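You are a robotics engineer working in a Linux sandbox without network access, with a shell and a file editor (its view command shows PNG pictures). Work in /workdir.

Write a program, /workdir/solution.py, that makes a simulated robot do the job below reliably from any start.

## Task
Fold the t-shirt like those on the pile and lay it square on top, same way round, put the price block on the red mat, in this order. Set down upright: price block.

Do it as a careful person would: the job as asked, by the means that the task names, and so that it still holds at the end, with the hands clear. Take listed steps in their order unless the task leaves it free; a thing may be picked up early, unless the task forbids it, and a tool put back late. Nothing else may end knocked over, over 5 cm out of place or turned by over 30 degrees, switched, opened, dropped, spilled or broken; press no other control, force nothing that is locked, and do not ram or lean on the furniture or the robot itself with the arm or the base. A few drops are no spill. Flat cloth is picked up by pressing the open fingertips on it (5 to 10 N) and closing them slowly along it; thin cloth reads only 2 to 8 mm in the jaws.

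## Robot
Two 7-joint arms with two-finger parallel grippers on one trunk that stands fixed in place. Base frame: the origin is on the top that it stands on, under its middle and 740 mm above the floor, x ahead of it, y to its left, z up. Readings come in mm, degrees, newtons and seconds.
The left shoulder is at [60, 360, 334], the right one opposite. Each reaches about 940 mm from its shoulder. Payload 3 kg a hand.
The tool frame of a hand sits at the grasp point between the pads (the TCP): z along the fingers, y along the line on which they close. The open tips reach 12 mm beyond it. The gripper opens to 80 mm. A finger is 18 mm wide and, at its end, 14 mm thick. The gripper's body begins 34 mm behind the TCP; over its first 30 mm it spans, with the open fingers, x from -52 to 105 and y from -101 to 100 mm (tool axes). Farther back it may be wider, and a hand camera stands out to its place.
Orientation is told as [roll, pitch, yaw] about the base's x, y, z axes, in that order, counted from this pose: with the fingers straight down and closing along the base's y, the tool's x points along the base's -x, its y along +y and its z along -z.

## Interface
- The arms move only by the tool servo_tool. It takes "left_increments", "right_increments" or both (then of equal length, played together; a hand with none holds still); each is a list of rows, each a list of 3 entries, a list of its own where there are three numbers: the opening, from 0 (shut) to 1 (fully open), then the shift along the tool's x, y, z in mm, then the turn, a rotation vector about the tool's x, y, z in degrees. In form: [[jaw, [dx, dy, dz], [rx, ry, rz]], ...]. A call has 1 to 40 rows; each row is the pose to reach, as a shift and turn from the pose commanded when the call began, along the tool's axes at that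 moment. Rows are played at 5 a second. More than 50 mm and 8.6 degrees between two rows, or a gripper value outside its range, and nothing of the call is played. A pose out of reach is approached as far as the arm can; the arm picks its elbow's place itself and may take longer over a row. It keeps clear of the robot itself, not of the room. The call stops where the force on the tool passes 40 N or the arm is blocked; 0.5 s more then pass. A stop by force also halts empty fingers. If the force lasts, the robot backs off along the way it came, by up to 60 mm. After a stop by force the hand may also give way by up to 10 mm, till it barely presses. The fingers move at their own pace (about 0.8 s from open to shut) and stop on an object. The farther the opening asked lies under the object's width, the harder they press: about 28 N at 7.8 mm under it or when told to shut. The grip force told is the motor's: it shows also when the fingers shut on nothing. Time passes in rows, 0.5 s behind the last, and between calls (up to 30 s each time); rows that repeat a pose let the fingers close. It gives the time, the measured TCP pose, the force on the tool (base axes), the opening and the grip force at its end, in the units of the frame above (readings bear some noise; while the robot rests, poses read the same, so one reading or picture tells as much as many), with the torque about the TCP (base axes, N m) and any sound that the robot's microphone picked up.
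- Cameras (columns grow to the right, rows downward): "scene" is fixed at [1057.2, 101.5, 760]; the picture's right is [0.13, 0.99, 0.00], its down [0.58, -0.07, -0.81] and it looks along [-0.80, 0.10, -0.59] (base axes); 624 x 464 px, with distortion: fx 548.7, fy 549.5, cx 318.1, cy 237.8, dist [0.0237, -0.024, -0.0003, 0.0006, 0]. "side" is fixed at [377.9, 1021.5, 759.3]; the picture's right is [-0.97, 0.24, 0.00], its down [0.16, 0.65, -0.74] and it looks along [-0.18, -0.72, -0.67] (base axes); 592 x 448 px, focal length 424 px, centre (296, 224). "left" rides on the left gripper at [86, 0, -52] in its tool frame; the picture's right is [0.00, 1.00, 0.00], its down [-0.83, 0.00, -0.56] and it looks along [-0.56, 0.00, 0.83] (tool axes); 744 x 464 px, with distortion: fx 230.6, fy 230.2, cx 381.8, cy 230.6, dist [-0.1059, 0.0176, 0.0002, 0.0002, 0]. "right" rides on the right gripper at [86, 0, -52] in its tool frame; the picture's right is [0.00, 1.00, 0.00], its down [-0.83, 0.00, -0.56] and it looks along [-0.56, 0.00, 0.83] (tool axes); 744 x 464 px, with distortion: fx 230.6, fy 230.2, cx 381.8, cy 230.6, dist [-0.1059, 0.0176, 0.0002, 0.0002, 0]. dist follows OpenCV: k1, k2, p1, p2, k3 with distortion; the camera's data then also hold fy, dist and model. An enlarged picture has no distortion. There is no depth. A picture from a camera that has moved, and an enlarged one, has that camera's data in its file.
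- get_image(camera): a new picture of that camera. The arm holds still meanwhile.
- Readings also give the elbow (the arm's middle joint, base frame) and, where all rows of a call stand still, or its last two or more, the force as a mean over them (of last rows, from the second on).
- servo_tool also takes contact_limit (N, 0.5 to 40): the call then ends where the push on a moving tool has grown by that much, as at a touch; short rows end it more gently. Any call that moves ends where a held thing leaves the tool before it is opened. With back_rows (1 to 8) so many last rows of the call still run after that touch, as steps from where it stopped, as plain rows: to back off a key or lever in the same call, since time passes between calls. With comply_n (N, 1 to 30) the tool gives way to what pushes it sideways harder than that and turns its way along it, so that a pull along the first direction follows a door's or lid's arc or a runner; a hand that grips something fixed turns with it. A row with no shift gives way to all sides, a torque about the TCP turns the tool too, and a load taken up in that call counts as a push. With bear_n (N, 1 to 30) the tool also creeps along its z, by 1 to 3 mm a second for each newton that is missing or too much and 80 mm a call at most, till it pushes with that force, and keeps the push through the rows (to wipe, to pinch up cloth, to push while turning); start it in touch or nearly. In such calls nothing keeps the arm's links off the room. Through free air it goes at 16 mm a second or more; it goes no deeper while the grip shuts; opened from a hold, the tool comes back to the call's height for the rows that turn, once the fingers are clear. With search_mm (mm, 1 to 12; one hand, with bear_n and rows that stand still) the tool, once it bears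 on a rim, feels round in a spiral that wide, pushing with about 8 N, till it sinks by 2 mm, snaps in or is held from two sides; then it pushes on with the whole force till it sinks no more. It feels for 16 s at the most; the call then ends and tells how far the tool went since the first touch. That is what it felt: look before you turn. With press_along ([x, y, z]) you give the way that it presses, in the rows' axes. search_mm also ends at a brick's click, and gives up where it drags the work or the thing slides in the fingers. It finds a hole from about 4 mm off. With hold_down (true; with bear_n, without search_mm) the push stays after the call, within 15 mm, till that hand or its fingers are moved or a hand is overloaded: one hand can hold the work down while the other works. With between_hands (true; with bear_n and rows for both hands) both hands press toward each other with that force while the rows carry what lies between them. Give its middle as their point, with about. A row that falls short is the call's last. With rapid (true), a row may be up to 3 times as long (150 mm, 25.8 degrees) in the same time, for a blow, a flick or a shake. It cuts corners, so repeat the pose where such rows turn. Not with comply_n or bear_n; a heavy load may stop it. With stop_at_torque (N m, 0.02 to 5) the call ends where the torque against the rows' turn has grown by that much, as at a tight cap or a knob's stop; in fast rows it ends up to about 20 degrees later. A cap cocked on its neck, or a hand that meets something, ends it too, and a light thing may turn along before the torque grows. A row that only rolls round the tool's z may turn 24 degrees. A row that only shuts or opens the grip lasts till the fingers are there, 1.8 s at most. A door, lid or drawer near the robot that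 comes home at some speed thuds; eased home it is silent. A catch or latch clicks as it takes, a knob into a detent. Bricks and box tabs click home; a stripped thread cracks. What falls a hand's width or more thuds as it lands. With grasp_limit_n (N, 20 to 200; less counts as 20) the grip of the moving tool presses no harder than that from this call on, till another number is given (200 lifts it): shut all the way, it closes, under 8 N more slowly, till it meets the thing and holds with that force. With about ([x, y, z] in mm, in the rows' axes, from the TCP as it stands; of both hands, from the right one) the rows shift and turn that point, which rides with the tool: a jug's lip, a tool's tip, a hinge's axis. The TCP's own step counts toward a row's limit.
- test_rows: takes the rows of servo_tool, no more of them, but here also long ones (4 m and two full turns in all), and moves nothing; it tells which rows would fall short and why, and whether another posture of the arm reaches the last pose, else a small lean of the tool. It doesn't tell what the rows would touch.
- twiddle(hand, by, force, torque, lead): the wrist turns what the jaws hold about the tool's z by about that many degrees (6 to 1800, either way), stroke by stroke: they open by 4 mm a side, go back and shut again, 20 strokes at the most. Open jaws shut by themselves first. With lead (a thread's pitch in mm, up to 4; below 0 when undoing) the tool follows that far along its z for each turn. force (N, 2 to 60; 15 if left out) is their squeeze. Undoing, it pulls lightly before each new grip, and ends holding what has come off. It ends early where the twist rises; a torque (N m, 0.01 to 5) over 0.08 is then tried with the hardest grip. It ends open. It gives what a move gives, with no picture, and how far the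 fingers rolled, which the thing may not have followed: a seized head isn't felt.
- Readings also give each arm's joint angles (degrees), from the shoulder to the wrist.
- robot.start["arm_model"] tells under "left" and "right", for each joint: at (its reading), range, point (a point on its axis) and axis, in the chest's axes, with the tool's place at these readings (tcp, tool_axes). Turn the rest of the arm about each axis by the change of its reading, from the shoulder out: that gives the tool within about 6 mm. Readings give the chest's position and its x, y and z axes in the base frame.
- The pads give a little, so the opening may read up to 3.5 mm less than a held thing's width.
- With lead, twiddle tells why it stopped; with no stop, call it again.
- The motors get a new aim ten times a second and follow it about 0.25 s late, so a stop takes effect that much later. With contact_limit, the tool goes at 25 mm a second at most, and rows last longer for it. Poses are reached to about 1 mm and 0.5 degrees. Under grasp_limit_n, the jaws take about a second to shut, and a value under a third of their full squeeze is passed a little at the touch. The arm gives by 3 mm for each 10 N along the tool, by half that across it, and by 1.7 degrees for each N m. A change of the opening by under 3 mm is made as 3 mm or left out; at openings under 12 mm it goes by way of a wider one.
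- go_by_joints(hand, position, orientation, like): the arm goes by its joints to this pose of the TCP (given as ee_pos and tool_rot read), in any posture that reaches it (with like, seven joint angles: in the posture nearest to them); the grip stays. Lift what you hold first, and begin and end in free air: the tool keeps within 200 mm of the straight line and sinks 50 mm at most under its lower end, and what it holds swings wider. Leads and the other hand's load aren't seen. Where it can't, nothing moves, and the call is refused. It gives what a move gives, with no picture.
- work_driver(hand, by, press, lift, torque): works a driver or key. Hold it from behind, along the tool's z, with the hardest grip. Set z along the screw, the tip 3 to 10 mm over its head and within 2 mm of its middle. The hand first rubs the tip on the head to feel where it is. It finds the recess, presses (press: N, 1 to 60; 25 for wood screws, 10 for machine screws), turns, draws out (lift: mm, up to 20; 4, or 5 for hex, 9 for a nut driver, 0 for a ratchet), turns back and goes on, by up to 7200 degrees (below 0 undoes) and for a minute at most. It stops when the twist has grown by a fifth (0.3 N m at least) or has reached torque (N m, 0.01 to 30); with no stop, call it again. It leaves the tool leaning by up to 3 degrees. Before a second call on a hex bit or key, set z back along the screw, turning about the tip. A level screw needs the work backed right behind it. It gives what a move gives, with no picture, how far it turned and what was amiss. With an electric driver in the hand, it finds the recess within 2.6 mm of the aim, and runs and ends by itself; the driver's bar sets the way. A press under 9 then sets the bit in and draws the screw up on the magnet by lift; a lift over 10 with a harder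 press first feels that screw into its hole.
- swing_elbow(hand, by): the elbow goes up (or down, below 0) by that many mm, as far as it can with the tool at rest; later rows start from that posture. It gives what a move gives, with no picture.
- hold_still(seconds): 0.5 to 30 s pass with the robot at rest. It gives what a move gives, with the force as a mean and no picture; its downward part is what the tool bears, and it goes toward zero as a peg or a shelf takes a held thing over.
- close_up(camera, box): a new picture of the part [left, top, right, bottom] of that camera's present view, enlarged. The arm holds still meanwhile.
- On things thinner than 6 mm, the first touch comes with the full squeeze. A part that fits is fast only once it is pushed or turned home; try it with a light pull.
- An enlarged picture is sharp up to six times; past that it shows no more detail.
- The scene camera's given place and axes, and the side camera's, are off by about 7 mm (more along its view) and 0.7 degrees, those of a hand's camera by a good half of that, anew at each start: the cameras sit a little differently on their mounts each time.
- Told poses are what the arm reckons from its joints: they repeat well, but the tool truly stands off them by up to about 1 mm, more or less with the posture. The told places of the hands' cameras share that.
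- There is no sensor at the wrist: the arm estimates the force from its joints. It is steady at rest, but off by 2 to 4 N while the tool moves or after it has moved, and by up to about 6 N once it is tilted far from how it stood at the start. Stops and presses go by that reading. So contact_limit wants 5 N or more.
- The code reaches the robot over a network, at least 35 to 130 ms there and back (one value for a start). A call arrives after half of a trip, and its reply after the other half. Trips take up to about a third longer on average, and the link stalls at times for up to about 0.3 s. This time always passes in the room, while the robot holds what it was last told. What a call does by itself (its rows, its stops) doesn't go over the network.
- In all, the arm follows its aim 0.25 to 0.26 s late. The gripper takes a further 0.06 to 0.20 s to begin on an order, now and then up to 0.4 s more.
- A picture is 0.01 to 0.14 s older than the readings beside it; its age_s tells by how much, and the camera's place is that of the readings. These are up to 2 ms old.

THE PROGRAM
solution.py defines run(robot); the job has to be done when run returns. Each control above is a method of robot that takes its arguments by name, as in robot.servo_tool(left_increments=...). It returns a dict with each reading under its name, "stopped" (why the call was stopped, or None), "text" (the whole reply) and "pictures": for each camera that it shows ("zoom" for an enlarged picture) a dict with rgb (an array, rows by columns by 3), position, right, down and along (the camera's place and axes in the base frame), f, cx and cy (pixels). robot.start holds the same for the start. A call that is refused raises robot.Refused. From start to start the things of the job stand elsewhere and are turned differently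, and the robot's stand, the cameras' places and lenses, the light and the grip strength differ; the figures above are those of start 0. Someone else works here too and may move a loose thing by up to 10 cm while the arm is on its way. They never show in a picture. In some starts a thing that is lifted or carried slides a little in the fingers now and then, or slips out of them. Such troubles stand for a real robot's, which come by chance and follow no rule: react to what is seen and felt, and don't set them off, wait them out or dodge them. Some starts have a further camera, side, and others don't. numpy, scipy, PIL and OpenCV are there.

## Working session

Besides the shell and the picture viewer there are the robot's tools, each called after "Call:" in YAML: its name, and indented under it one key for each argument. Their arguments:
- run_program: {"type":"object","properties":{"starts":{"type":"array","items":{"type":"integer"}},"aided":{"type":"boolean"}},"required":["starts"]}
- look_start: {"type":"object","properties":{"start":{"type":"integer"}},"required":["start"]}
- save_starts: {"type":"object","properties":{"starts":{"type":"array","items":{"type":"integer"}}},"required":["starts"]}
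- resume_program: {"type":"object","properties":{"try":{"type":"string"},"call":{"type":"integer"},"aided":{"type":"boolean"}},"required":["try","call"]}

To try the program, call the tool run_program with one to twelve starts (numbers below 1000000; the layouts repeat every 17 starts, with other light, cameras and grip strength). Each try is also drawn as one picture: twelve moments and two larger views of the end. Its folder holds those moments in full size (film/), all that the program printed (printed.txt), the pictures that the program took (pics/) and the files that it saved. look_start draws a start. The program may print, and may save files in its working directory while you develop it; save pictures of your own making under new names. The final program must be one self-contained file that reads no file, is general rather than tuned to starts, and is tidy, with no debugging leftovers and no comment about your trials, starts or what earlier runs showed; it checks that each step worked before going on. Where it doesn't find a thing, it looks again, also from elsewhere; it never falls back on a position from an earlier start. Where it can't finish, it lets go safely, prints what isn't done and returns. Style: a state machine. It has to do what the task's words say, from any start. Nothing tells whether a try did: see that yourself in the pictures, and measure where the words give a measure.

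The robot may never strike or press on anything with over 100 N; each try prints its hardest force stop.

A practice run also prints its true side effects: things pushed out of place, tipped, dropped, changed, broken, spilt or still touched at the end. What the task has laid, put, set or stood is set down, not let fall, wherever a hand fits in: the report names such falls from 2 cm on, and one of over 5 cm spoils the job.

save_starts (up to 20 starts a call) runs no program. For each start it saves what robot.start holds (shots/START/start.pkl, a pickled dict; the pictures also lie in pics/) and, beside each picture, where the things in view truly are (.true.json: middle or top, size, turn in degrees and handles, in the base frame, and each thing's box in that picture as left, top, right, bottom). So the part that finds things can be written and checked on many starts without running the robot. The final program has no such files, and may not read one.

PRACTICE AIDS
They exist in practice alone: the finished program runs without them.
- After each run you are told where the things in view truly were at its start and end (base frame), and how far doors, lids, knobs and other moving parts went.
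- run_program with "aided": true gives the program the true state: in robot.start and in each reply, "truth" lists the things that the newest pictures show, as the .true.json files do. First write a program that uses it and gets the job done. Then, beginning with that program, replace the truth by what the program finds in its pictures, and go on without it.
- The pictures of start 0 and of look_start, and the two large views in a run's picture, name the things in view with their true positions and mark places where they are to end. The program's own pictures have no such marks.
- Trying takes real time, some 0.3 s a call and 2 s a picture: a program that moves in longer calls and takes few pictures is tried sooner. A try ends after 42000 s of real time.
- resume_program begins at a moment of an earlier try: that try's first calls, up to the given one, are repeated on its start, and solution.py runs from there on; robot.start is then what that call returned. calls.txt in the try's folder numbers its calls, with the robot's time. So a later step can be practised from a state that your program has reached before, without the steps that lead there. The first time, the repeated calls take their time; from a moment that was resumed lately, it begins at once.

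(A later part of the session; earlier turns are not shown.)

```bash
cd /workdir && cat src/00_head.py src/20_body.py
```

```text
"""Fold a crumpled t-shirt, lay it on the pile, then put the price block on the red mat.

Lengths are in mm and angles in degrees, in the robot's base frame, unless said otherwise.
"""
import itertools

import cv2
import numpy as np
from scipy import ndimage, optimize
from scipy.spatial.transform import Rotation

HANDS = ("left", "right")
SIDE = {"left": 1, "right": -1}
OTHER = {"left": "right", "right": "left"}
UP = np.array([0.0, 0.0, 1.0])
POINTING_DOWN = np.diag([-1.0, 1.0, -1.0])
FINGERTIP = 12.0

SHIRT_WIDTH, SHIRT_LENGTH = 315.0, 425.0
FOLDED_WIDTH, FOLDED_LENGTH = 189.0, 229.0
PILE_HEIGHT = 62.0
BLOCK_SIZE = (56.0, 28.0, 36.0)
MAT_SIZE = (100.0, 70.0, 3.0)


class Setback(Exception):
    """A step did not work out; the state machine decides how to go on."""


def unit(v):
    v = np.asarray(v, float)
    return v / (np.linalg.norm(v) + 1e-12)


def heading(v):
    return float(np.degrees(np.arctan2(v[1], v[0])))


def direction(angle):
    return np.array([np.cos(np.radians(angle)), np.sin(np.radians(angle))])


def leftward(v):
    return np.array([-v[1], v[0]])


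def wrap(angle, period=360.0):
    return (angle + period / 2) % period - period / 2


def at(xy, z):
    return np.array([xy[0], xy[1], z], float)


def turn(axis, angle):
    return Rotation.from_rotvec(unit(axis) * np.radians(angle)).as_matrix()


def tool(yaw, pitch=0.0, roll=0.0):
    """Tool axes. The camera faces `yaw`; a positive pitch swings the fingers back, toward its mount."""
    return Rotation.from_euler("xyz", [roll, pitch, yaw], degrees=True).as_matrix() @ POINTING_DOWN


def jaws_along_x(side, tilt=0.0, swing=0.0, yaw=0.0):
    """Tool axes that close along x, with the camera mounted on `side` (+1 is left).

    `tilt` turns the fingers toward the robot, `swing` turns them to the left between the pads.
    """
    return turn(UP, yaw) @ turn([0, 1, 0], tilt) @ turn([1, 0, 0], swing) @ tool(-90 * side)


def tool_angles(axes):
    return Rotation.from_matrix(axes @ POINTING_DOWN).as_euler("xyz", degrees=True)


# ---------------------------------------------------------------------------- motion

class Way:
    """A waypoint of one hand. What is left out stays as it was; `step` is the travel per row."""

    def __init__(self, position=None, axes=None, jaw=None, step=45.0, rows=1):
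        self.position = None if position is None else np.array(position, float)
        self.axes, self.jaw, self.step, self.rows = axes, jaw, step, rows


def filled(ways, position, axes, jaw):
    """The waypoints with nothing left out."""
    full = []
    for way in ways:
        position = position if way.position is None else way.position
        axes = axes if way.axes is None else way.axes
        jaw = jaw if way.jaw is None else way.jaw
        full.append(Way(position, axes, jaw, way.step, way.rows))
    return full


def rows_needed(a, b, step=None, spin=7.5):
    angle = np.degrees(Rotation.from_matrix(a.axes.T @ b.axes).magnitude())
    return int(np.ceil(max(np.linalg.norm(b.position - a.position) / (step or b.step), angle / spin, 1)))


def sampled(ways, counts):
    """Positions, axes and openings of the rows that lead through the waypoints, from the first on."""
    positions, axes, jaws = [], [], []
    for a, b, count in zip(ways, ways[1:], counts):
        share = np.arange(1, count + 1)[:, None] / count
        twist = Rotation.from_matrix(a.axes.T @ b.axes).as_rotvec()
        positions.append(a.position + share * (b.position - a.position))
        axes.append(a.axes @ Rotation.from_rotvec(share * twist).as_matrix())
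        jaws += [b.jaw] * count
    return np.concatenate(positions), np.concatenate(axes), jaws


class Plan:
    """For each hand that takes part: the option chosen, its waypoints and the postures along them."""

    def __init__(self, option, ways, postures, clearance):
        self.option, self.ways, self.postures, self.clearance = option, ways, postures, clearance

    def part(self, first, last=None):
        return {hand: ways[first:last] for hand, ways in self.ways.items()}


class Body:
    """The robot's two arms: readings, planned moves and pictures."""

    AMPLE, TIGHTEST = 35.0, -14.0

    def __init__(self, robot):
        self.robot = robot
        self.reading = dict(robot.start)
        chest = np.array(self.reading["chest position"], float)
        self.arms = {h: Arm(robot.start["arm_model"][h], chest, self.reading["chest axes"]) for h in HANDS}
        self.room = Room(self.arms)
        self.jaw = {h: 1.0 if self.gap(h) > 20 else 0.0 for h in HANDS}
        self.aim = {h: None for h in HANDS}

    def position(self, hand):
        return np.array(self.reading[hand + "_ee_pos"], float)

    def axes(self, hand):
        roll, pitch, yaw = self.reading[hand + "_tool_rot"]
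        return tool(yaw, pitch, roll)

    def posture(self, hand):
        return np.array(self.reading[hand + "_joint angles"], float)

    def gap(self, hand):
        return self.reading[hand + "_finger_gap"]

    def grip(self, hand):
        return self.reading[hand + "_grip_force"]

    def force(self, hand):
        return np.array(self.reading[hand + "_contact_force"], float)

    def here(self, hand):
        """The pose last commanded; after a stop, the measured one."""
        position, axes = self.aim[hand] or (self.position(hand), self.axes(hand))
        return Way(position, axes, self.jaw[hand])

    def call(self, control, **arguments):
        reply = getattr(self.robot, control)(**arguments)
        self.reading.update(reply)
        return reply

    def holds(self, hand):
        return self.jaw[hand] == 0 and 0.6 < self.gap(hand) < 45

    def wait(self, seconds):
        self.call("hold_still", seconds=seconds)

    def move(self, ways, may_stop=False, **options):
        """Plays the hands' waypoints in step with each other. Tells whether they were played to the end."""
        length = max(len(w) for w in ways.values())
        full = {}
        for hand, given in ways.items():
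            now = self.here(hand)
            full[hand] = [now] + filled(list(given) + [Way()] * (length - len(given)), now.position, now.axes, now.jaw)
        counts = [max(max(rows_needed(w[k], w[k + 1]), w[k + 1].rows) for w in full.values()) for k in range(length)]
        paths = {hand: sampled(w, counts) for hand, w in full.items()}
        for first in range(0, sum(counts), 40):
            rows = {}
            for hand, (positions, axes, jaws) in paths.items():
                now, part = self.here(hand), slice(first, first + 40)
                shifts = (positions[part] - now.position) @ now.axes
                turns = Rotation.from_matrix(now.axes.T @ axes[part]).as_rotvec(degrees=True)
                rows[hand + "_increments"] = [[float(j), s.tolist(), t.tolist()]
                                              for j, s, t in zip(jaws[part], shifts, turns)]
                self.aim[hand], self.jaw[hand] = (positions[part][-1], axes[part][-1]), jaws[part][-1]
            stopped = self.call("servo_tool", **rows, **options)["stopped"]
            if "bear_n" not in options and max(np.linalg.norm(self.aim[h][0] - self.position(h)) for h in paths) > 15:
                stopped = stopped or "a hand fell short of its pose"
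            if stopped or "bear_n" in options:
                self.aim.update(dict.fromkeys(paths))
            if stopped and not may_stop:
                raise Setback(stopped)
            if stopped:
                return False
        return True

    def spin_by(self, hand, angle, rows):
        """Turns a tool that points down about the vertical, in longer rows than other turns may take."""
        now = self.here(hand)
        sense = now.axes[2, 2]
        shares = list(np.arange(1, rows + 1) / rows) + [1.0] * 4
        increments = [[float(now.jaw), [0, 0, 0], [0, 0, float(np.sign(sense) * angle * share)]] for share in shares]
        self.aim[hand] = None
        stopped = self.call("servo_tool", **{hand + "_increments": increments})["stopped"]
        if stopped:
            raise Setback(stopped)

    def plan(self, options, costs=None, placed=()):
        """Picks, for each hand, the list of waypoints and the posture that keep clearest.

        Hands in `placed` go on from where they are; the others begin at their first waypoint in any posture.
        A hand that takes no part is reckoned to be at rest, unless it holds something or the others are placed.
        """
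        full = {}
        for hand, lists in options.items():
            now = self.here(hand)
            full[hand] = [filled(([now] if hand in placed else ways[:1]) + list(ways), now.position, now.axes, now.jaw)
                          for ways in lists]
        everything = [ways for lists in full.values() for ways in lists]
        counts = [max(rows_needed(w[k], w[k + 1], 40.0, 15.0) for w in everything) for k in range(len(everything[0]) - 1)]
        ranked = {}
        for hand in HANDS:
            if hand in full:
                ranked[hand] = self._rank(hand, full[hand], counts, (costs or {}).get(hand), hand in placed)
            else:
                still = self.posture(hand) if placed or self.holds(hand) else self.rest_posture(hand)
                ranked[hand] = [(0.0, self.AMPLE, None, np.tile(still, (sum(counts), 1)))]
        best = None
        for pair in itertools.product(*ranked.values()):
            cost = sum(entry[0] for entry in pair)
            if best is not None and min(entry[1] for entry in pair) - cost <= best[0]:
                continue
            clear = min(self.room.between({h: e[3] for h, e in zip(HANDS, pair)}).min(), *(e[1] for e in pair))
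            if best is None or clear - cost > best[0]:
                best = (clear - cost, clear, dict(zip(HANDS, pair)))
        chosen = {hand: best[2][hand] for hand in options}
        plan = Plan({h: e[2] for h, e in chosen.items()}, {h: options[h][e[2]] for h, e in chosen.items()},
                    {h: e[3] for h, e in chosen.items()}, best[1])
        explain(self, "", plan)
        if plan.clearance < self.TIGHTEST:
            raise Setback("the arms have no room for the move")
        return plan

    def _rank(self, hand, lists, counts, costs, placed):
        arm = self.arms[hand]
        paths = [sampled(ways, counts) for ways in lists]
        seeds = self.posture(hand)[None] if placed else arm.seeds(lists[0][0].position)
        index = np.repeat(np.arange(len(lists)), len(seeds))
        positions, axes = np.array([p[0] for p in paths])[index], np.array([p[1] for p in paths])[index]
        q = np.tile(seeds, (len(lists), 1))
        if not placed:
            q, _ = arm.solve(q, positions[:, 0], axes[:, 0])
        postures, miss = arm.follow(q, positions, axes)
        clear = self.room.clearance(hand, postures.reshape(-1, 7)).reshape(len(index), -1).min(1)
        jerk = np.abs(np.diff(postures, axis=1)).max((1, 2), initial=0.0)
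        clear = np.minimum(clear, self.AMPLE) - np.where(miss > 3, 50 + miss, 0) - 2 * np.maximum(jerk - 18, 0)
        cost = 0.02 * np.abs(postures[:, 0] - self.posture(hand)).max(1)
        if costs is not None:
            cost = cost + np.array(costs, float)[index]
        return [(cost[i], clear[i], index[i], postures[i]) for i in np.argsort(cost - clear)[:24]]

    def _sweep(self, hand, a, b, other, floor, apart):
        """By how much the way by the joints between two postures is tighter than it has to be."""
        q = np.linspace(a, b, 16)
        clear = np.minimum(self.room.clearance(hand, q), 2 * (self.arms[hand].pose(q)[0][:, 2] - floor) + self.AMPLE)
        return min(clear.min() - np.clip(min(clear[0], clear[-1]), 0, 20),
                   self.room.between({hand: q, OTHER[hand]: other[None]}).min() - apart)

    def _route(self, hand, now, goal, other, apart):
        """The postures that lead from one to another with the most room, and the margin that they leave."""
        arm = self.arms[hand]
        if np.abs(goal - now).max() < 1.5:
            return 0.0, []
        ends = arm.pose(np.array([now, goal]))[0]
        floor = min(ends[:, 2].min(), 130)
        best = (self._sweep(hand, now, goal, other, floor, apart), [goal])
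        if best[0] > -6:
            return best
        lifted = [arm.solve(q[None].copy(), at(p + 60 * unit(at(p[:2] - arm.base, 0)), max(p[2] + 100, 280)),
                            arm.pose(q[None])[1])[0][0] for q, p in zip((now, goal), ends)]
        rest = self.rest_posture(hand)
        for stops in ([lifted[0]], [lifted[1]], lifted, [rest], [lifted[0], rest, lifted[1]]):
            chain = [now] + stops + [goal]
            margin = min(self._sweep(hand, a, b, other, floor, apart) for a, b in zip(chain, chain[1:]))
            if margin > best[0]:
                best = (margin, stops + [goal])
            if margin > -6:
                break
        return best

    def rest_posture(self, hand):
        """The arm straight ahead of its own base, the hand high and clear of the middle."""
        arm = self.arms[hand]
        position = at(arm.base + [400, 0], 360)
        return arm.solve(arm.seeds(position)[:1], position, tool(0))[0][0]

    def _legs(self, goals, roundabout):
        """Moves of one arm at a time that lead to the goals, in an order that leaves the arms room."""
        now = {h: self.posture(h) for h in HANDS}
        apart = min(25, *(self.room.between({h: q.get(h, now[h])[None] for h in HANDS})[0] for q in (now, goals)))
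        orders = [[(a, goals.get(a)), (b, goals.get(b))] for a, b in (HANDS, HANDS[::-1])]
        orders += [[(b, self.rest_posture(b))] + order for order, b in zip(orders, HANDS[::-1])]
        orders += [[(a, self.rest_posture(a))] + order for order, a in zip(orders[2:], HANDS)]
        best = None
        for order in orders[4 if roundabout else 0:]:
            postures, margin, legs = dict(now), 0.0, []
            for hand, goal in order:
                if goal is not None and (hand in goals or not self.holds(hand)):
                    room, stops = self._route(hand, postures[hand], goal, postures[OTHER[hand]], apart)
                    postures[hand], margin, legs = goal, min(margin, room), legs + [(hand, q) for q in stops]
            if best is None or margin > best[0]:
                best = (margin, legs)
            if margin > -6:
                break
        return best[1]

    def travel(self, goals, roundabout=False):
        """Takes arms by their joints to postures; where the robot finds no way, by way of rest."""
        for hand, q in self._legs(goals, roundabout):
            position, axes = (value[0] for value in self.arms[hand].pose(q[None]))
            self.aim[hand] = None
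            try:
                stopped = self.call("go_by_joints", hand=hand, position=position.tolist(),
                                    orientation=tool_angles(axes).tolist(), like=q.tolist())["stopped"]
            except self.robot.Refused as refusal:
                print("REFUSED", refusal, hand, self.posture(hand), q)
                if not roundabout:
                    return self.travel(goals, True)
                stopped = not self.move({hand: [Way(position, axes)]}, may_stop=True)
            if stopped:
                raise Setback("the %s arm was stopped on its way" % hand)

    def rest(self, *hands):
        self.travel({hand: self.rest_posture(hand) for hand in hands})

    def begin(self, plan):
        """Takes the plan's hands to its start; an empty hand that has no part in it goes to rest."""
        goals = {hand: self.rest_posture(hand) for hand in HANDS if not self.holds(hand)}
        self.travel({**goals, **{hand: postures[0] for hand, postures in plan.postures.items()}})
```

```bash
cd /workdir && cat src/50_job.py
```

```text
# ---------------------------------------------------------------------------- the job

class Job:
    """The state machine. Each state is a method that does one step, checks it and names the next state."""

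    PINCH_OPENING, PINCH_FORCE = 0.4, 7.0

    def __init__(self, robot):
        self.body = Body(robot)
        self.grey = {}
        self.edge = None
        self.pile = None
        self.shirt_place = None
        self.holder = None
        self.layout = None

    # ------------------------------------------------------------------------ looking

    def picture(self, camera):
        picture = Picture(self.body.call("get_image", camera=camera)["pictures"][camera], self.grey.get(camera))
        self.grey[camera] = picture.grey
        return picture

    def look_down(self, xy, height=490.0, hand=None):
        """A picture from a hand's camera that looks straight down on a place."""
        hand = hand or ("left" if xy[1] > -150 else "right")
        yaws = (0, 45, -45, 90, -90)
        options = [[Way(at(xy + 42 * direction(yaw), height - 91), tool(yaw, 34))] for yaw in yaws]
        self.body.begin(self.body.plan({hand: options}, {hand: [0.4 * abs(yaw) for yaw in yaws]}))
        if self.body.jaw[hand] < 1:
            self.body.move({hand: [Way(jaw=1.0, rows=2)]})
        return self.picture(hand)

    def search(self, name, finder, near=None, height=490.0):
        """Looks for a thing where it was last seen, then all along the table."""
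        places = [np.array([300.0, y]) for y in (620, 0, -400, 330)]
        for place in ([] if near is None else [near]) + places:
            found = finder(self.look_down(place, height if place is near else 490.0))
            if found is not None and np.linalg.norm(found.centre - place) > 0.3 * height:
                found = finder(self.look_down(self.within_view(found.centre), height))
            if found is not None:
                return found
        raise Setback("the %s was not found" % name)

    def within_view(self, xy):
        return np.array([max(xy[0], 170.0), xy[1]])

    def see_shirt(self, z=4.0):
        shirt = self.search("shirt", lambda picture: find_shirt(picture, self.edge, self.pile, z), self.shirt_place)
        self.shirt_place = np.array([np.clip(shirt.centre[0], 260, 400), shirt.centre[1]])
        return shirt

    # ------------------------------------------------------------------------ gripping

    def shut(self, hands, slowly=False, **options):
        """Shuts the grippers and checks that each has something in it."""
        for _ in range(4):
            ways = {hand: [Way(jaw=self.body.jaw[hand] / 2 * slowly), Way(jaw=0, rows=1 if slowly else 2)] for hand in hands}
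            if self.body.move(ways, may_stop=True, **options) and min(map(self.body.grip, hands)) > 2.5:
                break
        if not all(map(self.body.holds, hands)):
            raise Setback("the fingers shut on nothing")

    def pinch(self, plan):
        """Begins a plan whose second waypoint lies just above flat cloth, and pinches the cloth up there."""
        self.body.begin(plan)
        self.body.move({hand: [Way(ways[1].position + 20 * UP, jaw=self.PINCH_OPENING), Way(ways[1].position, step=20)]
                        for hand, ways in plan.ways.items()})
        self.body.move({hand: [Way(rows=5)] for hand in plan.ways}, bear_n=self.PINCH_FORCE)
        self.shut(list(plan.ways), slowly=True, bear_n=self.PINCH_FORCE)
        self.carry({hand: [Way(self.body.position(hand) + 14 * UP, step=14)] for hand in plan.ways})

    def carry(self, ways):
        """Moves hands that hold cloth, and checks that those that stay shut still hold it."""
        self.body.move(ways)
        if any(self.body.jaw[hand] == 0 and not self.body.holds(hand) for hand in ways):
            raise Setback("the cloth slipped out of the fingers")

    # ------------------------------------------------------------------------ states: getting to know the table

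    def survey(self):
        self.look_down(np.array([300.0, -400.0]))
        self.look_down(np.array([300.0, 330.0]))
        self.edge = self.body.room.front_edge = self.measure_front_edge()
        self.pile = self.search("pile", lambda picture: find_pile(picture, self.edge))
        self.shirt_place = np.array([280.0, 0.0])
        return self.lift_sleeve

    def measure_front_edge(self):
        for y in (0.0, 300.0, -300.0):
            seen = find_front_edge(self.look_down(np.array([610.0, y]), 260))
            if seen is not None:
                return self.feel_front_edge(seen, 250.0)
        raise Setback("the table's front edge was not found")

    def feel_front_edge(self, seen, y):
        """Touches the table's rim with the side of the shut fingers."""
        start = np.array([seen + 9 + 16, y, FINGERTIP - 14])
        self.body.room.front_edge = seen
        self.body.begin(self.body.plan({"left": [[Way(start + [10, 0, 90], tool(0))]]}))
        self.body.move({"left": [Way(jaw=0), Way(start, step=25), Way(rows=2)]})
        touched = not self.body.move({"left": [Way(start - [30, 0, 0], step=1.6)]}, may_stop=True, contact_limit=7)
        felt = self.body.position("left")[0] - 9
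        print("edge seen", seen, "felt", felt, touched, self.body.force("left"))
        self.body.move({"left": [Way(start), Way(start + [0, 0, 90], jaw=1.0)]})
        return felt if touched and abs(felt - seen) < 13 else seen

    # ------------------------------------------------------------------------ states: from the heap to a flat shirt

    HANG = np.array([350.0, -140.0, 690.0])

    def lift_sleeve(self):
        """Takes the end that sticks out of the heap by itself, a sleeve, and lets the shirt hang from it."""
        tip, outward = self.choose_lobe(find_lobes(self.see_shirt(10.0)))
        spot, options, costs = tip - 24 * outward, [], []
        for yaw, pitch in itertools.product((0, 180, 25, -25, 155, -155, 45, -45, 135, -135), (0, 15, -15, 28, -28)):
            axes = tool(heading(outward) + yaw, pitch)
            touch = at(spot, 2.5 + 0.15 * abs(pitch)) - FINGERTIP * axes[:, 2]
            options.append([Way(touch + 85 * UP, axes), Way(touch + 16 * UP, jaw=0.5), Way(touch, step=8),
                            Way(at(spot + 0.3 * (self.HANG[:2] - spot), 200)), Way(self.HANG, tool(heading(outward) + yaw))])
            costs.append(0.4 * abs(wrap(yaw, 180)) + 0.5 * abs(pitch))
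        plan = self.body.plan({"right": options}, {"right": costs})
        self.body.begin(plan)
        self.body.move(plan.part(1, 3))
        self.shut(["right"])
        self.holder = "right"
        self.carry(plan.part(3))
        return self.take_other_sleeve

    def choose_lobe(self, lobes):
        return lobes[0]

    def see_tips(self, hand, backward=False):
        """Looks at the hanging shirt from three places with the free hand's camera."""
        side, holder = SIDE[hand], self.body.position(self.holder)
        places = [(215, 140, 35), (120, 215, 18), (0, 240, 0)][::-1 if backward else 1]
        ways = [Way(at(holder[:2] + [x, side * y], holder[2] - 420), tool(-side * (90 + a), -75), 1.0)
                for x, y, a in places]
        placed = [hand] if backward else []
        plan = self.body.plan({hand: [ways]}, placed=placed)
        if not placed:
            self.body.begin(plan)
        pictures = []
        for way in ways:
            if np.linalg.norm(way.position - self.body.position(hand)) > 10 or self.body.jaw[hand] < 1:
                self.body.move({hand: [way]})
            pictures.append(self.picture(hand))
        tips = find_hanging_tips(pictures, holder)
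        if not tips:
            raise Setback("the hanging shirt was not seen")
        return tips

    def choose_tip(self, tips, axis):
        return min(tips, key=lambda tip: tip[2] + np.linalg.norm(tip[:2] - axis))

    def spin(self, hand, angle):
        """Turns a hanging shirt about the vertical, whichever way round the wrist allows."""
        axes, angles = self.body.here(hand).axes, (angle, angle - 360 * np.sign(angle))
        options = [[Way(axes=turn(UP, a * k / 8) @ axes) for k in range(1, 9)] for a in angles]
        plan = self.body.plan({hand: options}, {hand: [0.05 * abs(a) for a in angles]}, placed=[hand])
        steps = int(abs(angles[plan.option[hand]]) / 20) + 1
        self.body.spin_by(hand, angles[plan.option[hand]], steps)

    def take_other_sleeve(self):
        """Takes the hanging shirt's other sleeve by its tip."""
        hand = OTHER[self.holder]
        side, axis = SIDE[hand], self.body.position(self.holder)[:2]
        tips = self.see_tips(hand)
        tip = self.choose_tip(tips, axis)
        free_side = self.free_side(tip, tips, axis)
        if abs(wrap(free_side - 75 * side)) > 30:
            angle = wrap(75 * side - free_side)
            self.spin(self.holder, angle)
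            expected = at(axis, 0) + turn(UP, angle) @ (tip - at(axis, 0))
            tips = self.see_tips(hand, backward=True)
            tip = self.match_tip(tips, expected)
            free_side = self.free_side(tip, tips, axis)
        goal, options = tip + 14 * UP, []
        bearings = side * np.array([45, 60, 75, 90, 105])
        for bearing in bearings:
            axes = tool(bearing + 180, -80)
            options.append([Way(goal - 110 * axes[:, 2], axes, 0.8), Way(goal, step=25)])
        plan = self.body.plan({hand: options}, {hand: 0.4 * np.abs(wrap(bearings - free_side))}, placed=[hand])
        self.body.move(plan.ways)
        self.shut([hand])
        return self.spread_hem

    def match_tip(self, tips, expected):
        return min(tips, key=lambda tip: np.linalg.norm(tip - expected))

    @staticmethod
    def free_side(tip, tips, axis):
        """The heading from which a tip can be reached past the others."""
        away = sum((unit((tip - other)[:2]) for other in tips if other is not tip), np.zeros(2))
        return heading(unit(away) + unit(tip[:2] - axis))

    def spread_hem(self):
        """Holds the shirt out by both sleeves and drags it down onto the table, so that the hem lies free."""
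        near, far, options, costs = 172.0, min(self.edge - 55, 410), {}, {}
        for hand, side in SIDE.items():
            now = self.body.here(hand).axes
            upright = tool(heading(now[:, 1]) - 90)
            options[hand], costs[hand] = [], []
            for twist, tilt in itertools.product((0, -40, 40, -80, 80), (30, 45, 60)):
                def axes(share):
                    return turn([0, 1, 0], share * tilt) @ turn(UP, twist) @ upright
                y, lift = 180 * side + 20 * SIDE[OTHER[self.holder]], 0 if hand == self.holder else 24
                options[hand].append([
                    Way([340, y, 440 + lift], axes(0.4)), Way([near, y, 385 + lift], axes(1), step=35),
                    Way([near, y, 330 + lift], step=25), Way([near + 85, y, 250 + lift], step=25),
                    Way([near + 175, y, 168 + lift], axes(0.5), step=25), Way([far, y, 115], axes(0.3), step=25),
                    Way([far - 8, 0.92 * y, 55], axes(0.2), step=25), Way(jaw=0.6, rows=2), Way([far + 12, 0.92 * y, 170])])
                costs[hand].append(0.15 * abs(twist) + 0.1 * tilt)
        plan = self.body.plan(options, costs, placed=HANDS)
        self.carry(plan.part(0, 1))
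        self.watch()
        self.carry(plan.part(1))
        self.shirt_place = np.array([300.0, 0.0])
        return self.lay_flat

    def lay_flat(self):
        """Lifts the shirt by its hem corners and draws it over the front edge, toward the robot."""
        corners, straight = find_hem(self.see_shirt())
        if straight < 190 or not 235 < np.linalg.norm(corners[0] - corners[1]) < 345:
            raise Setback("the hem does not lie free")
        across = unit(corners[0] - corners[1])
        inward, yaw = -leftward(across), heading(across) - 90
        edge, options, costs = self.edge, {}, {}
        for (hand, side), corner in zip(SIDE.items(), corners):
            spot, y, end = corner - 22 * side * across + 22 * inward, 134 * side, edge - 338
            options[hand], costs[hand] = [], []
            for first, last in itertools.product((0, 8, 15), (15, 25, 35)):
                options[hand].append([
                    Way(at(spot, 65), jaws_along_x(side, first, yaw=yaw)), Way(at(spot, 22 + 0.35 * first)),
                    Way([max(spot[0] + 60, edge - 140), (y + spot[1]) / 2, 170]),
                    Way([edge - 80, y, 330], jaws_along_x(side)), Way([edge - 30, y, 470]), Way([edge + 60, y, 450]),
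                    Way([edge + 60, y, 250]), Way([edge + 10, y, 80]),
                    Way([edge - 100, y, 45], jaws_along_x(side, last), step=35), Way([end, y, 22 + 0.4 * last], step=30),
                    Way(jaw=0.4, rows=3), Way([end + 10, y, 62], jaws_along_x(side, 40)), Way([end + 140, y, 130])])
                costs[hand].append(first + 0.2 * last)
        plan = self.body.plan(options, costs)
        self.pinch(plan)
        self.carry(plan.part(2, 6))
        self.watch()
        self.carry(plan.part(6))
        self.shirt_place = np.array([edge - 90, 0.0])
        return self.fold_sides

    # ------------------------------------------------------------------------ states: folding

    def fold_sides(self):
        shirt = self.see_shirt()
        self.layout = Layout(shirt)
        print("flat", self.layout.hem, heading(self.layout.along), self.layout.widths.min(), self.layout.widths.max(), self.layout.length)
        if self.layout.widths.min() < SHIRT_WIDTH - 45 or self.layout.length < SHIRT_LENGTH - 50:
            raise Setback("the shirt does not lie flat")
        for side in (1, -1):
            self.fold_side(side)
        return self.fold_in_half

    def fold_side(self, side):
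        """Two hands, one near the hem and one at the sleeve, turn a side over toward the middle."""
        layout, crease = self.layout, FOLDED_WIDTH / 2 - 2
        own = "left" if side > 0 else "right"
        near = max(50.0, 105 - layout.hem[0])
        far = min(312.0, self.edge - 45 - layout.hem[0])
        spots = {OTHER[own]: (near, layout.reach(side, near) - 13),
                 own: (far, min(layout.reach(side, far) - 22, 162))}
        options, costs = {}, {}
        for hand, (along, out) in spots.items():
            radius, options[hand], costs[hand] = out - crease, [], []
            for yaw, pitch in itertools.product((0, 180), (0, -12, 12, -22, 22)):
                spot = layout.point(along, side * out)
                ways = [Way(at(spot, 70), tool(heading(layout.along) + yaw, pitch)), Way(at(spot, 22))]
                for angle in range(30, 181, 30):
                    x, z = direction(angle)
                    ways.append(Way(at(layout.point(along, side * (crease + radius * x)),
                                       18 + 0.85 * radius * z + (6 if angle > 140 else 0)), step=20))
                end = ways[-1].position - at(15 * side * layout.across, 0)
                ways += [Way(jaw=0.45, rows=3), Way(end + 10 * UP, step=12), Way(end + at(10 * layout.along, 50)),
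                         Way(end + at(90 * layout.along, 90))]
                options[hand].append(ways)
                costs[hand].append(0.3 * abs(pitch))
        plan = self.body.plan(options, costs)
        self.pinch(plan)
        self.carry(plan.part(2))

    def fold_in_half(self):
        """Takes the shoulders where they overhang the front edge and folds them back onto the hem."""
        strip = Layout(self.see_shirt(8.0))
        print("strip", strip.hem, heading(strip.along), strip.widths.min(), strip.widths.max(), strip.length)
        edge, yaw = self.edge, heading(strip.along)
        gripped = (edge - strip.hem[0]) / strip.along[0]
        crease = edge + 12
        radius = gripped - 192
        end = crease - (206 - (SHIRT_LENGTH + 5 - gripped))
        options, costs = {}, {}
        for hand, side in SIDE.items():
            y = strip.point(gripped, 72 * side)[1]
            options[hand], costs[hand] = [], []
            for last, swing in itertools.product((-25, -12, 0, 12), (0, 8, 16)):
                def way(x, z, tilt, **more):
                    axes = jaws_along_x(side, tilt, -side * swing, yaw)
                    return Way(np.array([x, y + (x - edge) * np.tan(np.radians(yaw)), z]) - FINGERTIP * axes[:, 2], axes, **more)
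                ways = [way(edge + 45, 30, 62, jaw=1.0), way(edge + 2, 4, 62, step=15), way(edge + 40, 32, 50, step=20)]
                for angle, tilt, share in ((28, 35, 1.0), (55, 30, 0.96), (80, 25, 0.92), (105, 15, 0.88), (130, 10, 0.86)):
                    x, z = share * radius * direction(angle)
                    ways.append(way(crease + x, 10 + z, min(tilt, last + 25) if angle > 100 else tilt, step=30))
                ways += [way(end + 18, 75, last, step=25), way(end, 32, last, step=15), Way(jaw=0.5, rows=3),
                         way(end - 22, 42, last, step=10), way(end - 22, 100, last), way(end + 50, 160, last)]
                options[hand].append(ways)
                costs[hand].append(0.3 * (last + 25) + 0.6 * swing)
        plan = self.body.plan(options, costs)
        self.body.begin(plan)
        self.body.move(plan.part(0, 2))
        self.watch()
        self.shut(HANDS)
        self.carry(plan.part(2, 6))
        self.watch()
        self.carry(plan.part(6, 10))
        self.watch()
        self.carry(plan.part(10))
        self.shirt_place = np.array([edge - 60, strip.point(gripped)[1]])
        return self.stack

    # ------------------------------------------------------------------------ states: the pile and the price block

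    def stack(self):
        """Takes the folded shirt by its fold and lays it on the pile, collar first."""
        self.pile = self.search("pile", lambda picture: find_pile(picture, self.edge), self.within_view(self.pile.centre + [60, 0]))
        shirt = self.see_shirt(12.0)
        packet = Box.narrowest(shirt.outline, 0.0, 20.0)
        fold = packet.point(packet.length / 2)
        print("packet", packet.centre, packet.angle, packet.width, packet.length, "overhang", fold[0] - self.edge, "pile", self.pile.centre, self.pile.angle, self.pile.width, self.pile.length)
        if fold[0] < self.edge + 8:
            raise Setback("the fold does not overhang the front edge")
        held = fold[0] - self.edge - 2
        grip = np.array([self.edge + 2, fold[1], 8.0])
        front = self.pile.point((FOLDED_LENGTH + packet.length) / 4 - held)
        options = []
        for side, tilt, carried in itertools.product((1, -1), (20, 35), (0, 20)):
            def way(tip, tilt, yaw, **more):
                axes = jaws_along_x(side, tilt, -30, yaw)
                return Way(tip - FINGERTIP * axes[:, 2], axes, **more)

            def over_pile(back, up, tilt, **more):
                return way(at(front - back * self.pile.along, PILE_HEIGHT + up), tilt, self.pile.angle, **more)
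            options.append([
                way(grip + [45, 20, 28], 60, packet.angle, jaw=1.0), way(grip, 60, packet.angle, step=15),
                way(grip + [-10, 0, 50], 45, 0, step=20), way(grip + [-50, 0, 150], 20, 0, step=25),
                way(grip + [-70, 30, 290], carried, 0, step=25), way(np.array([390, 400, 335]), carried, self.pile.angle, step=30),
                over_pile(20, 275, tilt, step=30), over_pile(205, 235, tilt, step=25), over_pile(200, 195, tilt, step=15),
                over_pile(160, 168, tilt, step=15), over_pile(95, 120, 35, step=20), over_pile(40, 62, 40, step=20),
                over_pile(0, 24, 45, step=15), Way(jaw=0.5, rows=3), over_pile(-45, 34, 45, step=15), over_pile(-70, 150, 45)])
        plan = self.body.plan({"left": options})
        self.body.begin(plan)
        self.body.move(plan.part(0, 2))
        self.watch()
        self.shut(["left"])
        self.carry(plan.part(2, 5))
        self.watch()
        self.carry(plan.part(5, 9))
        self.watch()
        self.carry(plan.part(9, 13))
        self.watch()
        self.carry(plan.part(13))
        self.look_down(self.within_view(self.pile.centre + [60, 0]))
        return None

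    def watch(self):
        pass
```

```bash
cd /workdir && cat src/10_arm.py src/30_picture.py
```

```text
# ---------------------------------------------------------------------------- arm model

class Arm:
    """Kinematics and a sphere model of one arm; all methods take a batch of postures."""

    def __init__(self, model, chest, chest_axes):
        frame = np.array(chest_axes, float).T
        self.zero = np.array(model["at"], float)
        self.low, self.high = np.array(model["range"], float).T
        self.points = np.array(model["point"]) @ frame.T + chest
        self.axes = np.array([unit(a) for a in model["axis"]]) @ frame.T
        self.tcp = frame @ model["tcp"] + chest
        self.tool_axes = Rotation.from_matrix(frame @ np.array(model["tool_axes"]).T).as_matrix()
        self.cross = np.array([np.cross(np.eye(3), a) for a in self.axes])
        self.base = self.points[0, :2]
        self._place_spheres()

    def _place_spheres(self):
        p, a = self.points, self.axes
        upper = p[2] - p[1]
        fore = a[4] * ((p[4] - p[3]) @ a[4])

        def in_tool(x, y, z):
            return self.tcp + self.tool_axes @ [x, y, z]

        spheres = [(0, at(self.base, 60), 76), (0, at(self.base - [55, 0], 20), 88), (0, at(self.base, 140), 66),
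                   (1, at(self.base, 220), 72), (1, p[1] + 55 * a[1], 68), (1, p[1] - 55 * a[1], 68),
                   (2, p[1] + 0.35 * upper, 68), (2, p[1] + 0.6 * upper, 60), (3, p[1] + 0.85 * upper, 62),
                   (3, p[3] + 48 * a[3], 60), (3, p[3] - 48 * a[3], 60),
                   (4, p[4] - 0.85 * fore, 62), (4, p[4] - 0.65 * fore, 58), (5, p[4] - 0.45 * fore, 66)]
        for s in (-1, 1):
            spheres += [(5, p[4] - 0.22 * fore + s * 45 * a[5], 48), (5, p[4] + s * 42 * a[5], 56)]
        spheres += [(6, in_tool(0, 0, -245), 50), (6, in_tool(0, 0, -190), 50), (7, in_tool(0, 0, -130), 62)]
        self.first_hand_sphere = len(spheres)
        spheres += [(7, in_tool(0, y, -66), 34) for y in (-78, -40, 0, 40, 78)]
        spheres += [(7, in_tool(-35, 0, -55), 22), (7, in_tool(50, 0, -62), 18), (7, in_tool(88, 0, -54), 20),
                    (7, in_tool(0, 0, -18), 17)]
        self.link = np.array([s[0] for s in spheres])
        self.centres = np.array([s[1] for s in spheres])
        self.radii = np.array([s[2] for s in spheres], float)

    def _links(self, q):
        angle = np.radians(q - self.zero)[:, :, None, None]
        spin = np.eye(3) + np.sin(angle) * self.cross + (1 - np.cos(angle)) * (self.cross @ self.cross)
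        shift = self.points - np.einsum("njab,jb->nja", spin, self.points)
        rot, pos = np.empty((len(q), 8, 3, 3)), np.zeros((len(q), 8, 3))
        rot[:, 0] = np.eye(3)
        for j in range(7):
            pos[:, j + 1] = pos[:, j] + np.einsum("nab,nb->na", rot[:, j], shift[:, j])
            rot[:, j + 1] = rot[:, j] @ spin[:, j]
        return rot, pos

    def pose(self, q):
        rot, pos = self._links(q)
        return rot[:, 7] @ self.tcp + pos[:, 7], rot[:, 7] @ self.tool_axes

    def spheres(self, q):
        rot, pos = self._links(q)
        return np.einsum("nsab,sb->nsa", rot[:, self.link], self.centres) + pos[:, self.link]

    def step(self, q, position, axes, limit=25.0):
        """One least-squares step toward a pose, as the servo takes it; also gives the miss before it."""
        rot, pos = self._links(q)
        tcp = rot[:, 7] @ self.tcp + pos[:, 7]
        joint_axes = np.einsum("njab,jb->nja", rot[:, :7], self.axes)
        joint_points = np.einsum("njab,jb->nja", rot[:, :7], self.points) + pos[:, :7]
        jac = np.concatenate([np.cross(joint_axes, tcp[:, None] - joint_points) / 300, joint_axes], 2)
        twist = Rotation.from_matrix(axes @ (rot[:, 7] @ self.tool_axes).transpose(0, 2, 1)).as_rotvec()
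        error = np.concatenate([(position - tcp) / 300, twist], 1)
        gram = jac.transpose(0, 2, 1) @ jac + 1e-4 * np.eye(6)
        dq = np.degrees(jac @ np.linalg.solve(gram, error[:, :, None]))[:, :, 0]
        dq *= np.minimum(1, limit / (np.abs(dq).max(1, keepdims=True) + 1e-9))
        return np.clip(q + dq, self.low, self.high), 300 * np.linalg.norm(error, axis=1)

    def seeds(self, position):
        """Postures from which to search for a pose: the elbow up, and swung to either side."""
        sign = np.sign(self.axes[0, 2])
        bearing = sign * heading(position[:2] - self.base)
        return np.array([[bearing + swing, -15, -swing, 135, wrist, 55, -45] for swing, wrist in
                         ((0, 0), (-30, 0), (30, 0), (-60, 0), (60, 0), (-30, 70), (30, -70))], float)

    def solve(self, q, position, axes):
        """Postures that reach the poses, found from the postures q, and by how much they miss."""
        q = np.clip(q, self.low, self.high)
        now = self.pose(q)[1]
        local = now.transpose(0, 2, 1) @ axes
        roll = np.degrees(np.arctan2(local[:, 1, 0] - local[:, 0, 1], local[:, 0, 0] + local[:, 1, 1]))
        middle = (self.low[6] + self.high[6]) / 2
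        q[:, 6] = middle + wrap(q[:, 6] + roll * np.sign(self.axes[6] @ self.tool_axes[:, 2]) - middle)
        for _ in range(14):
            q, miss = self.step(q, position, axes)
        return q, miss

    def follow(self, q, positions, axes):
        """Postures along paths of poses (batch by row), and the worst miss on each."""
        postures = []
        for k in range(positions.shape[1]):
            q, _ = self.step(q, positions[:, k], axes[:, k])
            q, _ = self.step(q, positions[:, k], axes[:, k])
            postures.append(q)
        postures = np.stack(postures, 1)
        reached = self.pose(postures.reshape(-1, 7))[0].reshape(positions.shape)
        return postures, np.linalg.norm(reached - positions, axis=2).max(1)


class Room:
    """Clearances of the arms from themselves, the trunk, the walls, the table and the things on it."""

    TRUNK = np.array([[0, 0, 15, 46], [25, 0, 80, 32], [-20, 0, 80, 36], [-75, 0, 80, 36]]
                     + [[-0.22 * z, 0, z, 22] for z in range(120, 1000, 40)], float)

    def __init__(self, arms):
        self.arms = arms
        self.back_wall = -200.0
        self.side_walls = [-730.0, 1100.0]
        self.things = np.zeros((0, 4))
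        self.front_edge = np.inf

    def clearance(self, hand, q):
        """Least free distance of each posture; near a joint's limit, a degree counts as 3 mm."""
        arm = self.arms[hand]
        centres, radii = arm.spheres(q), arm.radii
        moving, wrist = arm.link >= 2, arm.link >= 5
        c, r = centres[:, moving], radii[moving]
        fixed = np.vstack([self.TRUNK, self.things])
        gaps = [(np.linalg.norm(c[:, :, None] - fixed[:, :3], axis=3) - r[:, None] - fixed[:, 3]).min((1, 2)),
                (c[:, :, 0] - r).min(1) - self.back_wall,
                (c[:, :, 1] - r).min(1) - self.side_walls[0],
                self.side_walls[1] - (c[:, :, 1] + r).max(1),
                3 * (np.hypot(np.maximum(c[:, :-1, 0] - self.front_edge, 0), np.maximum(c[:, :-1, 2], 0)) - r[:-1]).min(1),
                3 * np.minimum(q - arm.low, arm.high - q).min(1)]
        foot = arm.link <= 1
        own = np.linalg.norm(centres[:, wrist, None] - centres[:, None, foot], axis=3)
        gaps.append((own - radii[wrist, None] - radii[foot]).min((1, 2)))
        return np.min(gaps, 0)

    def between(self, q):
        """Least free distance between the two arms, beyond the margin that the robot itself keeps."""
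        left, right = self.arms["left"], self.arms["right"]
        a, b = left.spheres(q["left"]), right.spheres(q["right"])
        square = (a ** 2).sum(2)[:, :, None] + (b ** 2).sum(2)[:, None] - 2 * a @ b.transpose(0, 2, 1)
        return (np.sqrt(np.maximum(square, 0)) - left.radii[:, None] - right.radii).min((1, 2)) - 20


# ---------------------------------------------------------------------------- pictures

class Picture:
    """A picture with its camera's geometry. `grey` is the colour of the table top in this camera."""

    def __init__(self, data, grey=None):
        self.rgb = np.asarray(data["rgb"], np.float32)
        self.position = np.array(data["position"], float)
        self.frame = np.array([data["right"], data["down"], data["along"]], float)
        self.focal = np.array([data["f"], data.get("fy", data["f"])])
        self.centre = np.array([data["cx"], data["cy"]])
        self.dist = np.array(data.get("dist", np.zeros(5)), float)
        self.grey = self._table_colour() if grey is None else grey

    def _table_colour(self):
        points = Grid((60, 400), (-700, 800), 10).points(0)
        colours = self.sample(self.rgb, points)[self.sees(points)]
        if len(colours) < 50:
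            colours = self.rgb.reshape(-1, 3)[::50]
        spread = np.ptp(colours, axis=1) / (colours.sum(1) + 1)
        return np.median(colours[spread <= np.percentile(spread, 60)], axis=0) + 1

    def project(self, points):
        """Pixels of points; those behind the camera or far off its axis land outside the picture."""
        local = (np.asarray(points, float) - self.position) @ self.frame.T
        depth = np.maximum(local[..., 2], 1e-3)
        x, y = local[..., 0] / depth, local[..., 1] / depth
        r2 = x * x + y * y
        k1, k2, p1, p2, k3 = self.dist
        scale = 1 + r2 * (k1 + r2 * (k2 + r2 * k3))
        bent = np.stack([x * scale + 2 * p1 * x * y + p2 * (r2 + 2 * x * x),
                         y * scale + p1 * (r2 + 2 * y * y) + 2 * p2 * x * y], -1)
        widest = 1.5 * ((self.centre / self.focal) ** 2).sum()
        return np.where((r2 < widest)[..., None], bent * self.focal + self.centre, -1e4)

    def sees(self, points):
        pixels = self.project(points)
        return ((pixels > 1) & (pixels < np.array(self.rgb.shape[1::-1]) - 2)).all(-1)

    def sample(self, image, points):
        """The values that an image of the picture's size has at a 2-D array of points in the room."""
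        pixels = self.project(points).astype(np.float32)
        return cv2.remap(np.asarray(image, np.float32), pixels[..., 0], pixels[..., 1], cv2.INTER_LINEAR)

    def colours(self, points=None):
        return Colours((self.rgb if points is None else self.sample(self.rgb, points)) / self.grey)


class Colours:
    """Sorts the pixels of a white-balanced image by colour; the table top has a brightness of 1."""

    def __init__(self, image):
        image = cv2.GaussianBlur(image.astype(np.float32), (0, 0), 0.7)
        self.brightness = image.mean(2)
        r, g, b = np.moveaxis(image / (image.sum(2, keepdims=True) + 0.06), 2, 0)
        hue = (g - b) / np.maximum(r - b, 0.01)
        self.yellow = (r - b > 0.2) & (hue > 0.54) & (hue < 0.76)
        self.wood = (r - b > 0.12) & (hue > 0.33) & (hue <= 0.54)
        self.red = (r - b > 0.2) & (hue <= 0.33)
        self.blue = (b - r > 0.055) & (g - r > 0.03) & (self.brightness > 0.3)
        self.print = self.red | self.blue
        self.cloth = self.yellow | self.print | (self.wood & grown(self.red, 3))


class Grid:
    """A raster of a level rectangle: rows run along x, columns along y."""

    def __init__(self, x_range, y_range, cell=2.0):
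        self.origin, self.cell = np.array([x_range[0], y_range[0]], float), cell
        self.xy = np.stack(np.meshgrid(np.arange(*x_range, cell), np.arange(*y_range, cell), indexing="ij"), -1)

    def points(self, z):
        return np.dstack([self.xy, np.full(self.xy.shape[:2], float(z))])

    def outline(self, mask):
        contours = cv2.findContours(mask.astype(np.uint8), cv2.RETR_EXTERNAL, cv2.CHAIN_APPROX_NONE)[0]
        return self.origin + self.cell * max(contours, key=len)[:, 0, ::-1]

    def lookup(self, mask, xy):
        index = np.round((np.asarray(xy) - self.origin) / self.cell).astype(int)
        inside = ((index >= 0) & (index < mask.shape)).all(-1)
        index = np.clip(index, 0, np.array(mask.shape) - 1)
        return mask[index[..., 0], index[..., 1]] * inside


def disc(radius):
    return cv2.getStructuringElement(cv2.MORPH_ELLIPSE, (2 * int(radius) + 1,) * 2)


def grown(mask, radius):
    return cv2.dilate(mask.astype(np.uint8), disc(radius)) > 0


def opened(mask, radius):
    return cv2.morphologyEx(mask.astype(np.uint8), cv2.MORPH_OPEN, disc(radius)) > 0


def closed(mask, radius):
    return cv2.morphologyEx(mask.astype(np.uint8), cv2.MORPH_CLOSE, disc(radius)) > 0


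def pieces(mask, least=1):
    """The connected pieces of a mask, the largest first."""
    labels, count = ndimage.label(mask)
    sizes = np.bincount(labels.ravel(), minlength=count + 1)[1:]
    return [labels == k + 1 for k in np.argsort(-sizes) if sizes[k] >= least]
```

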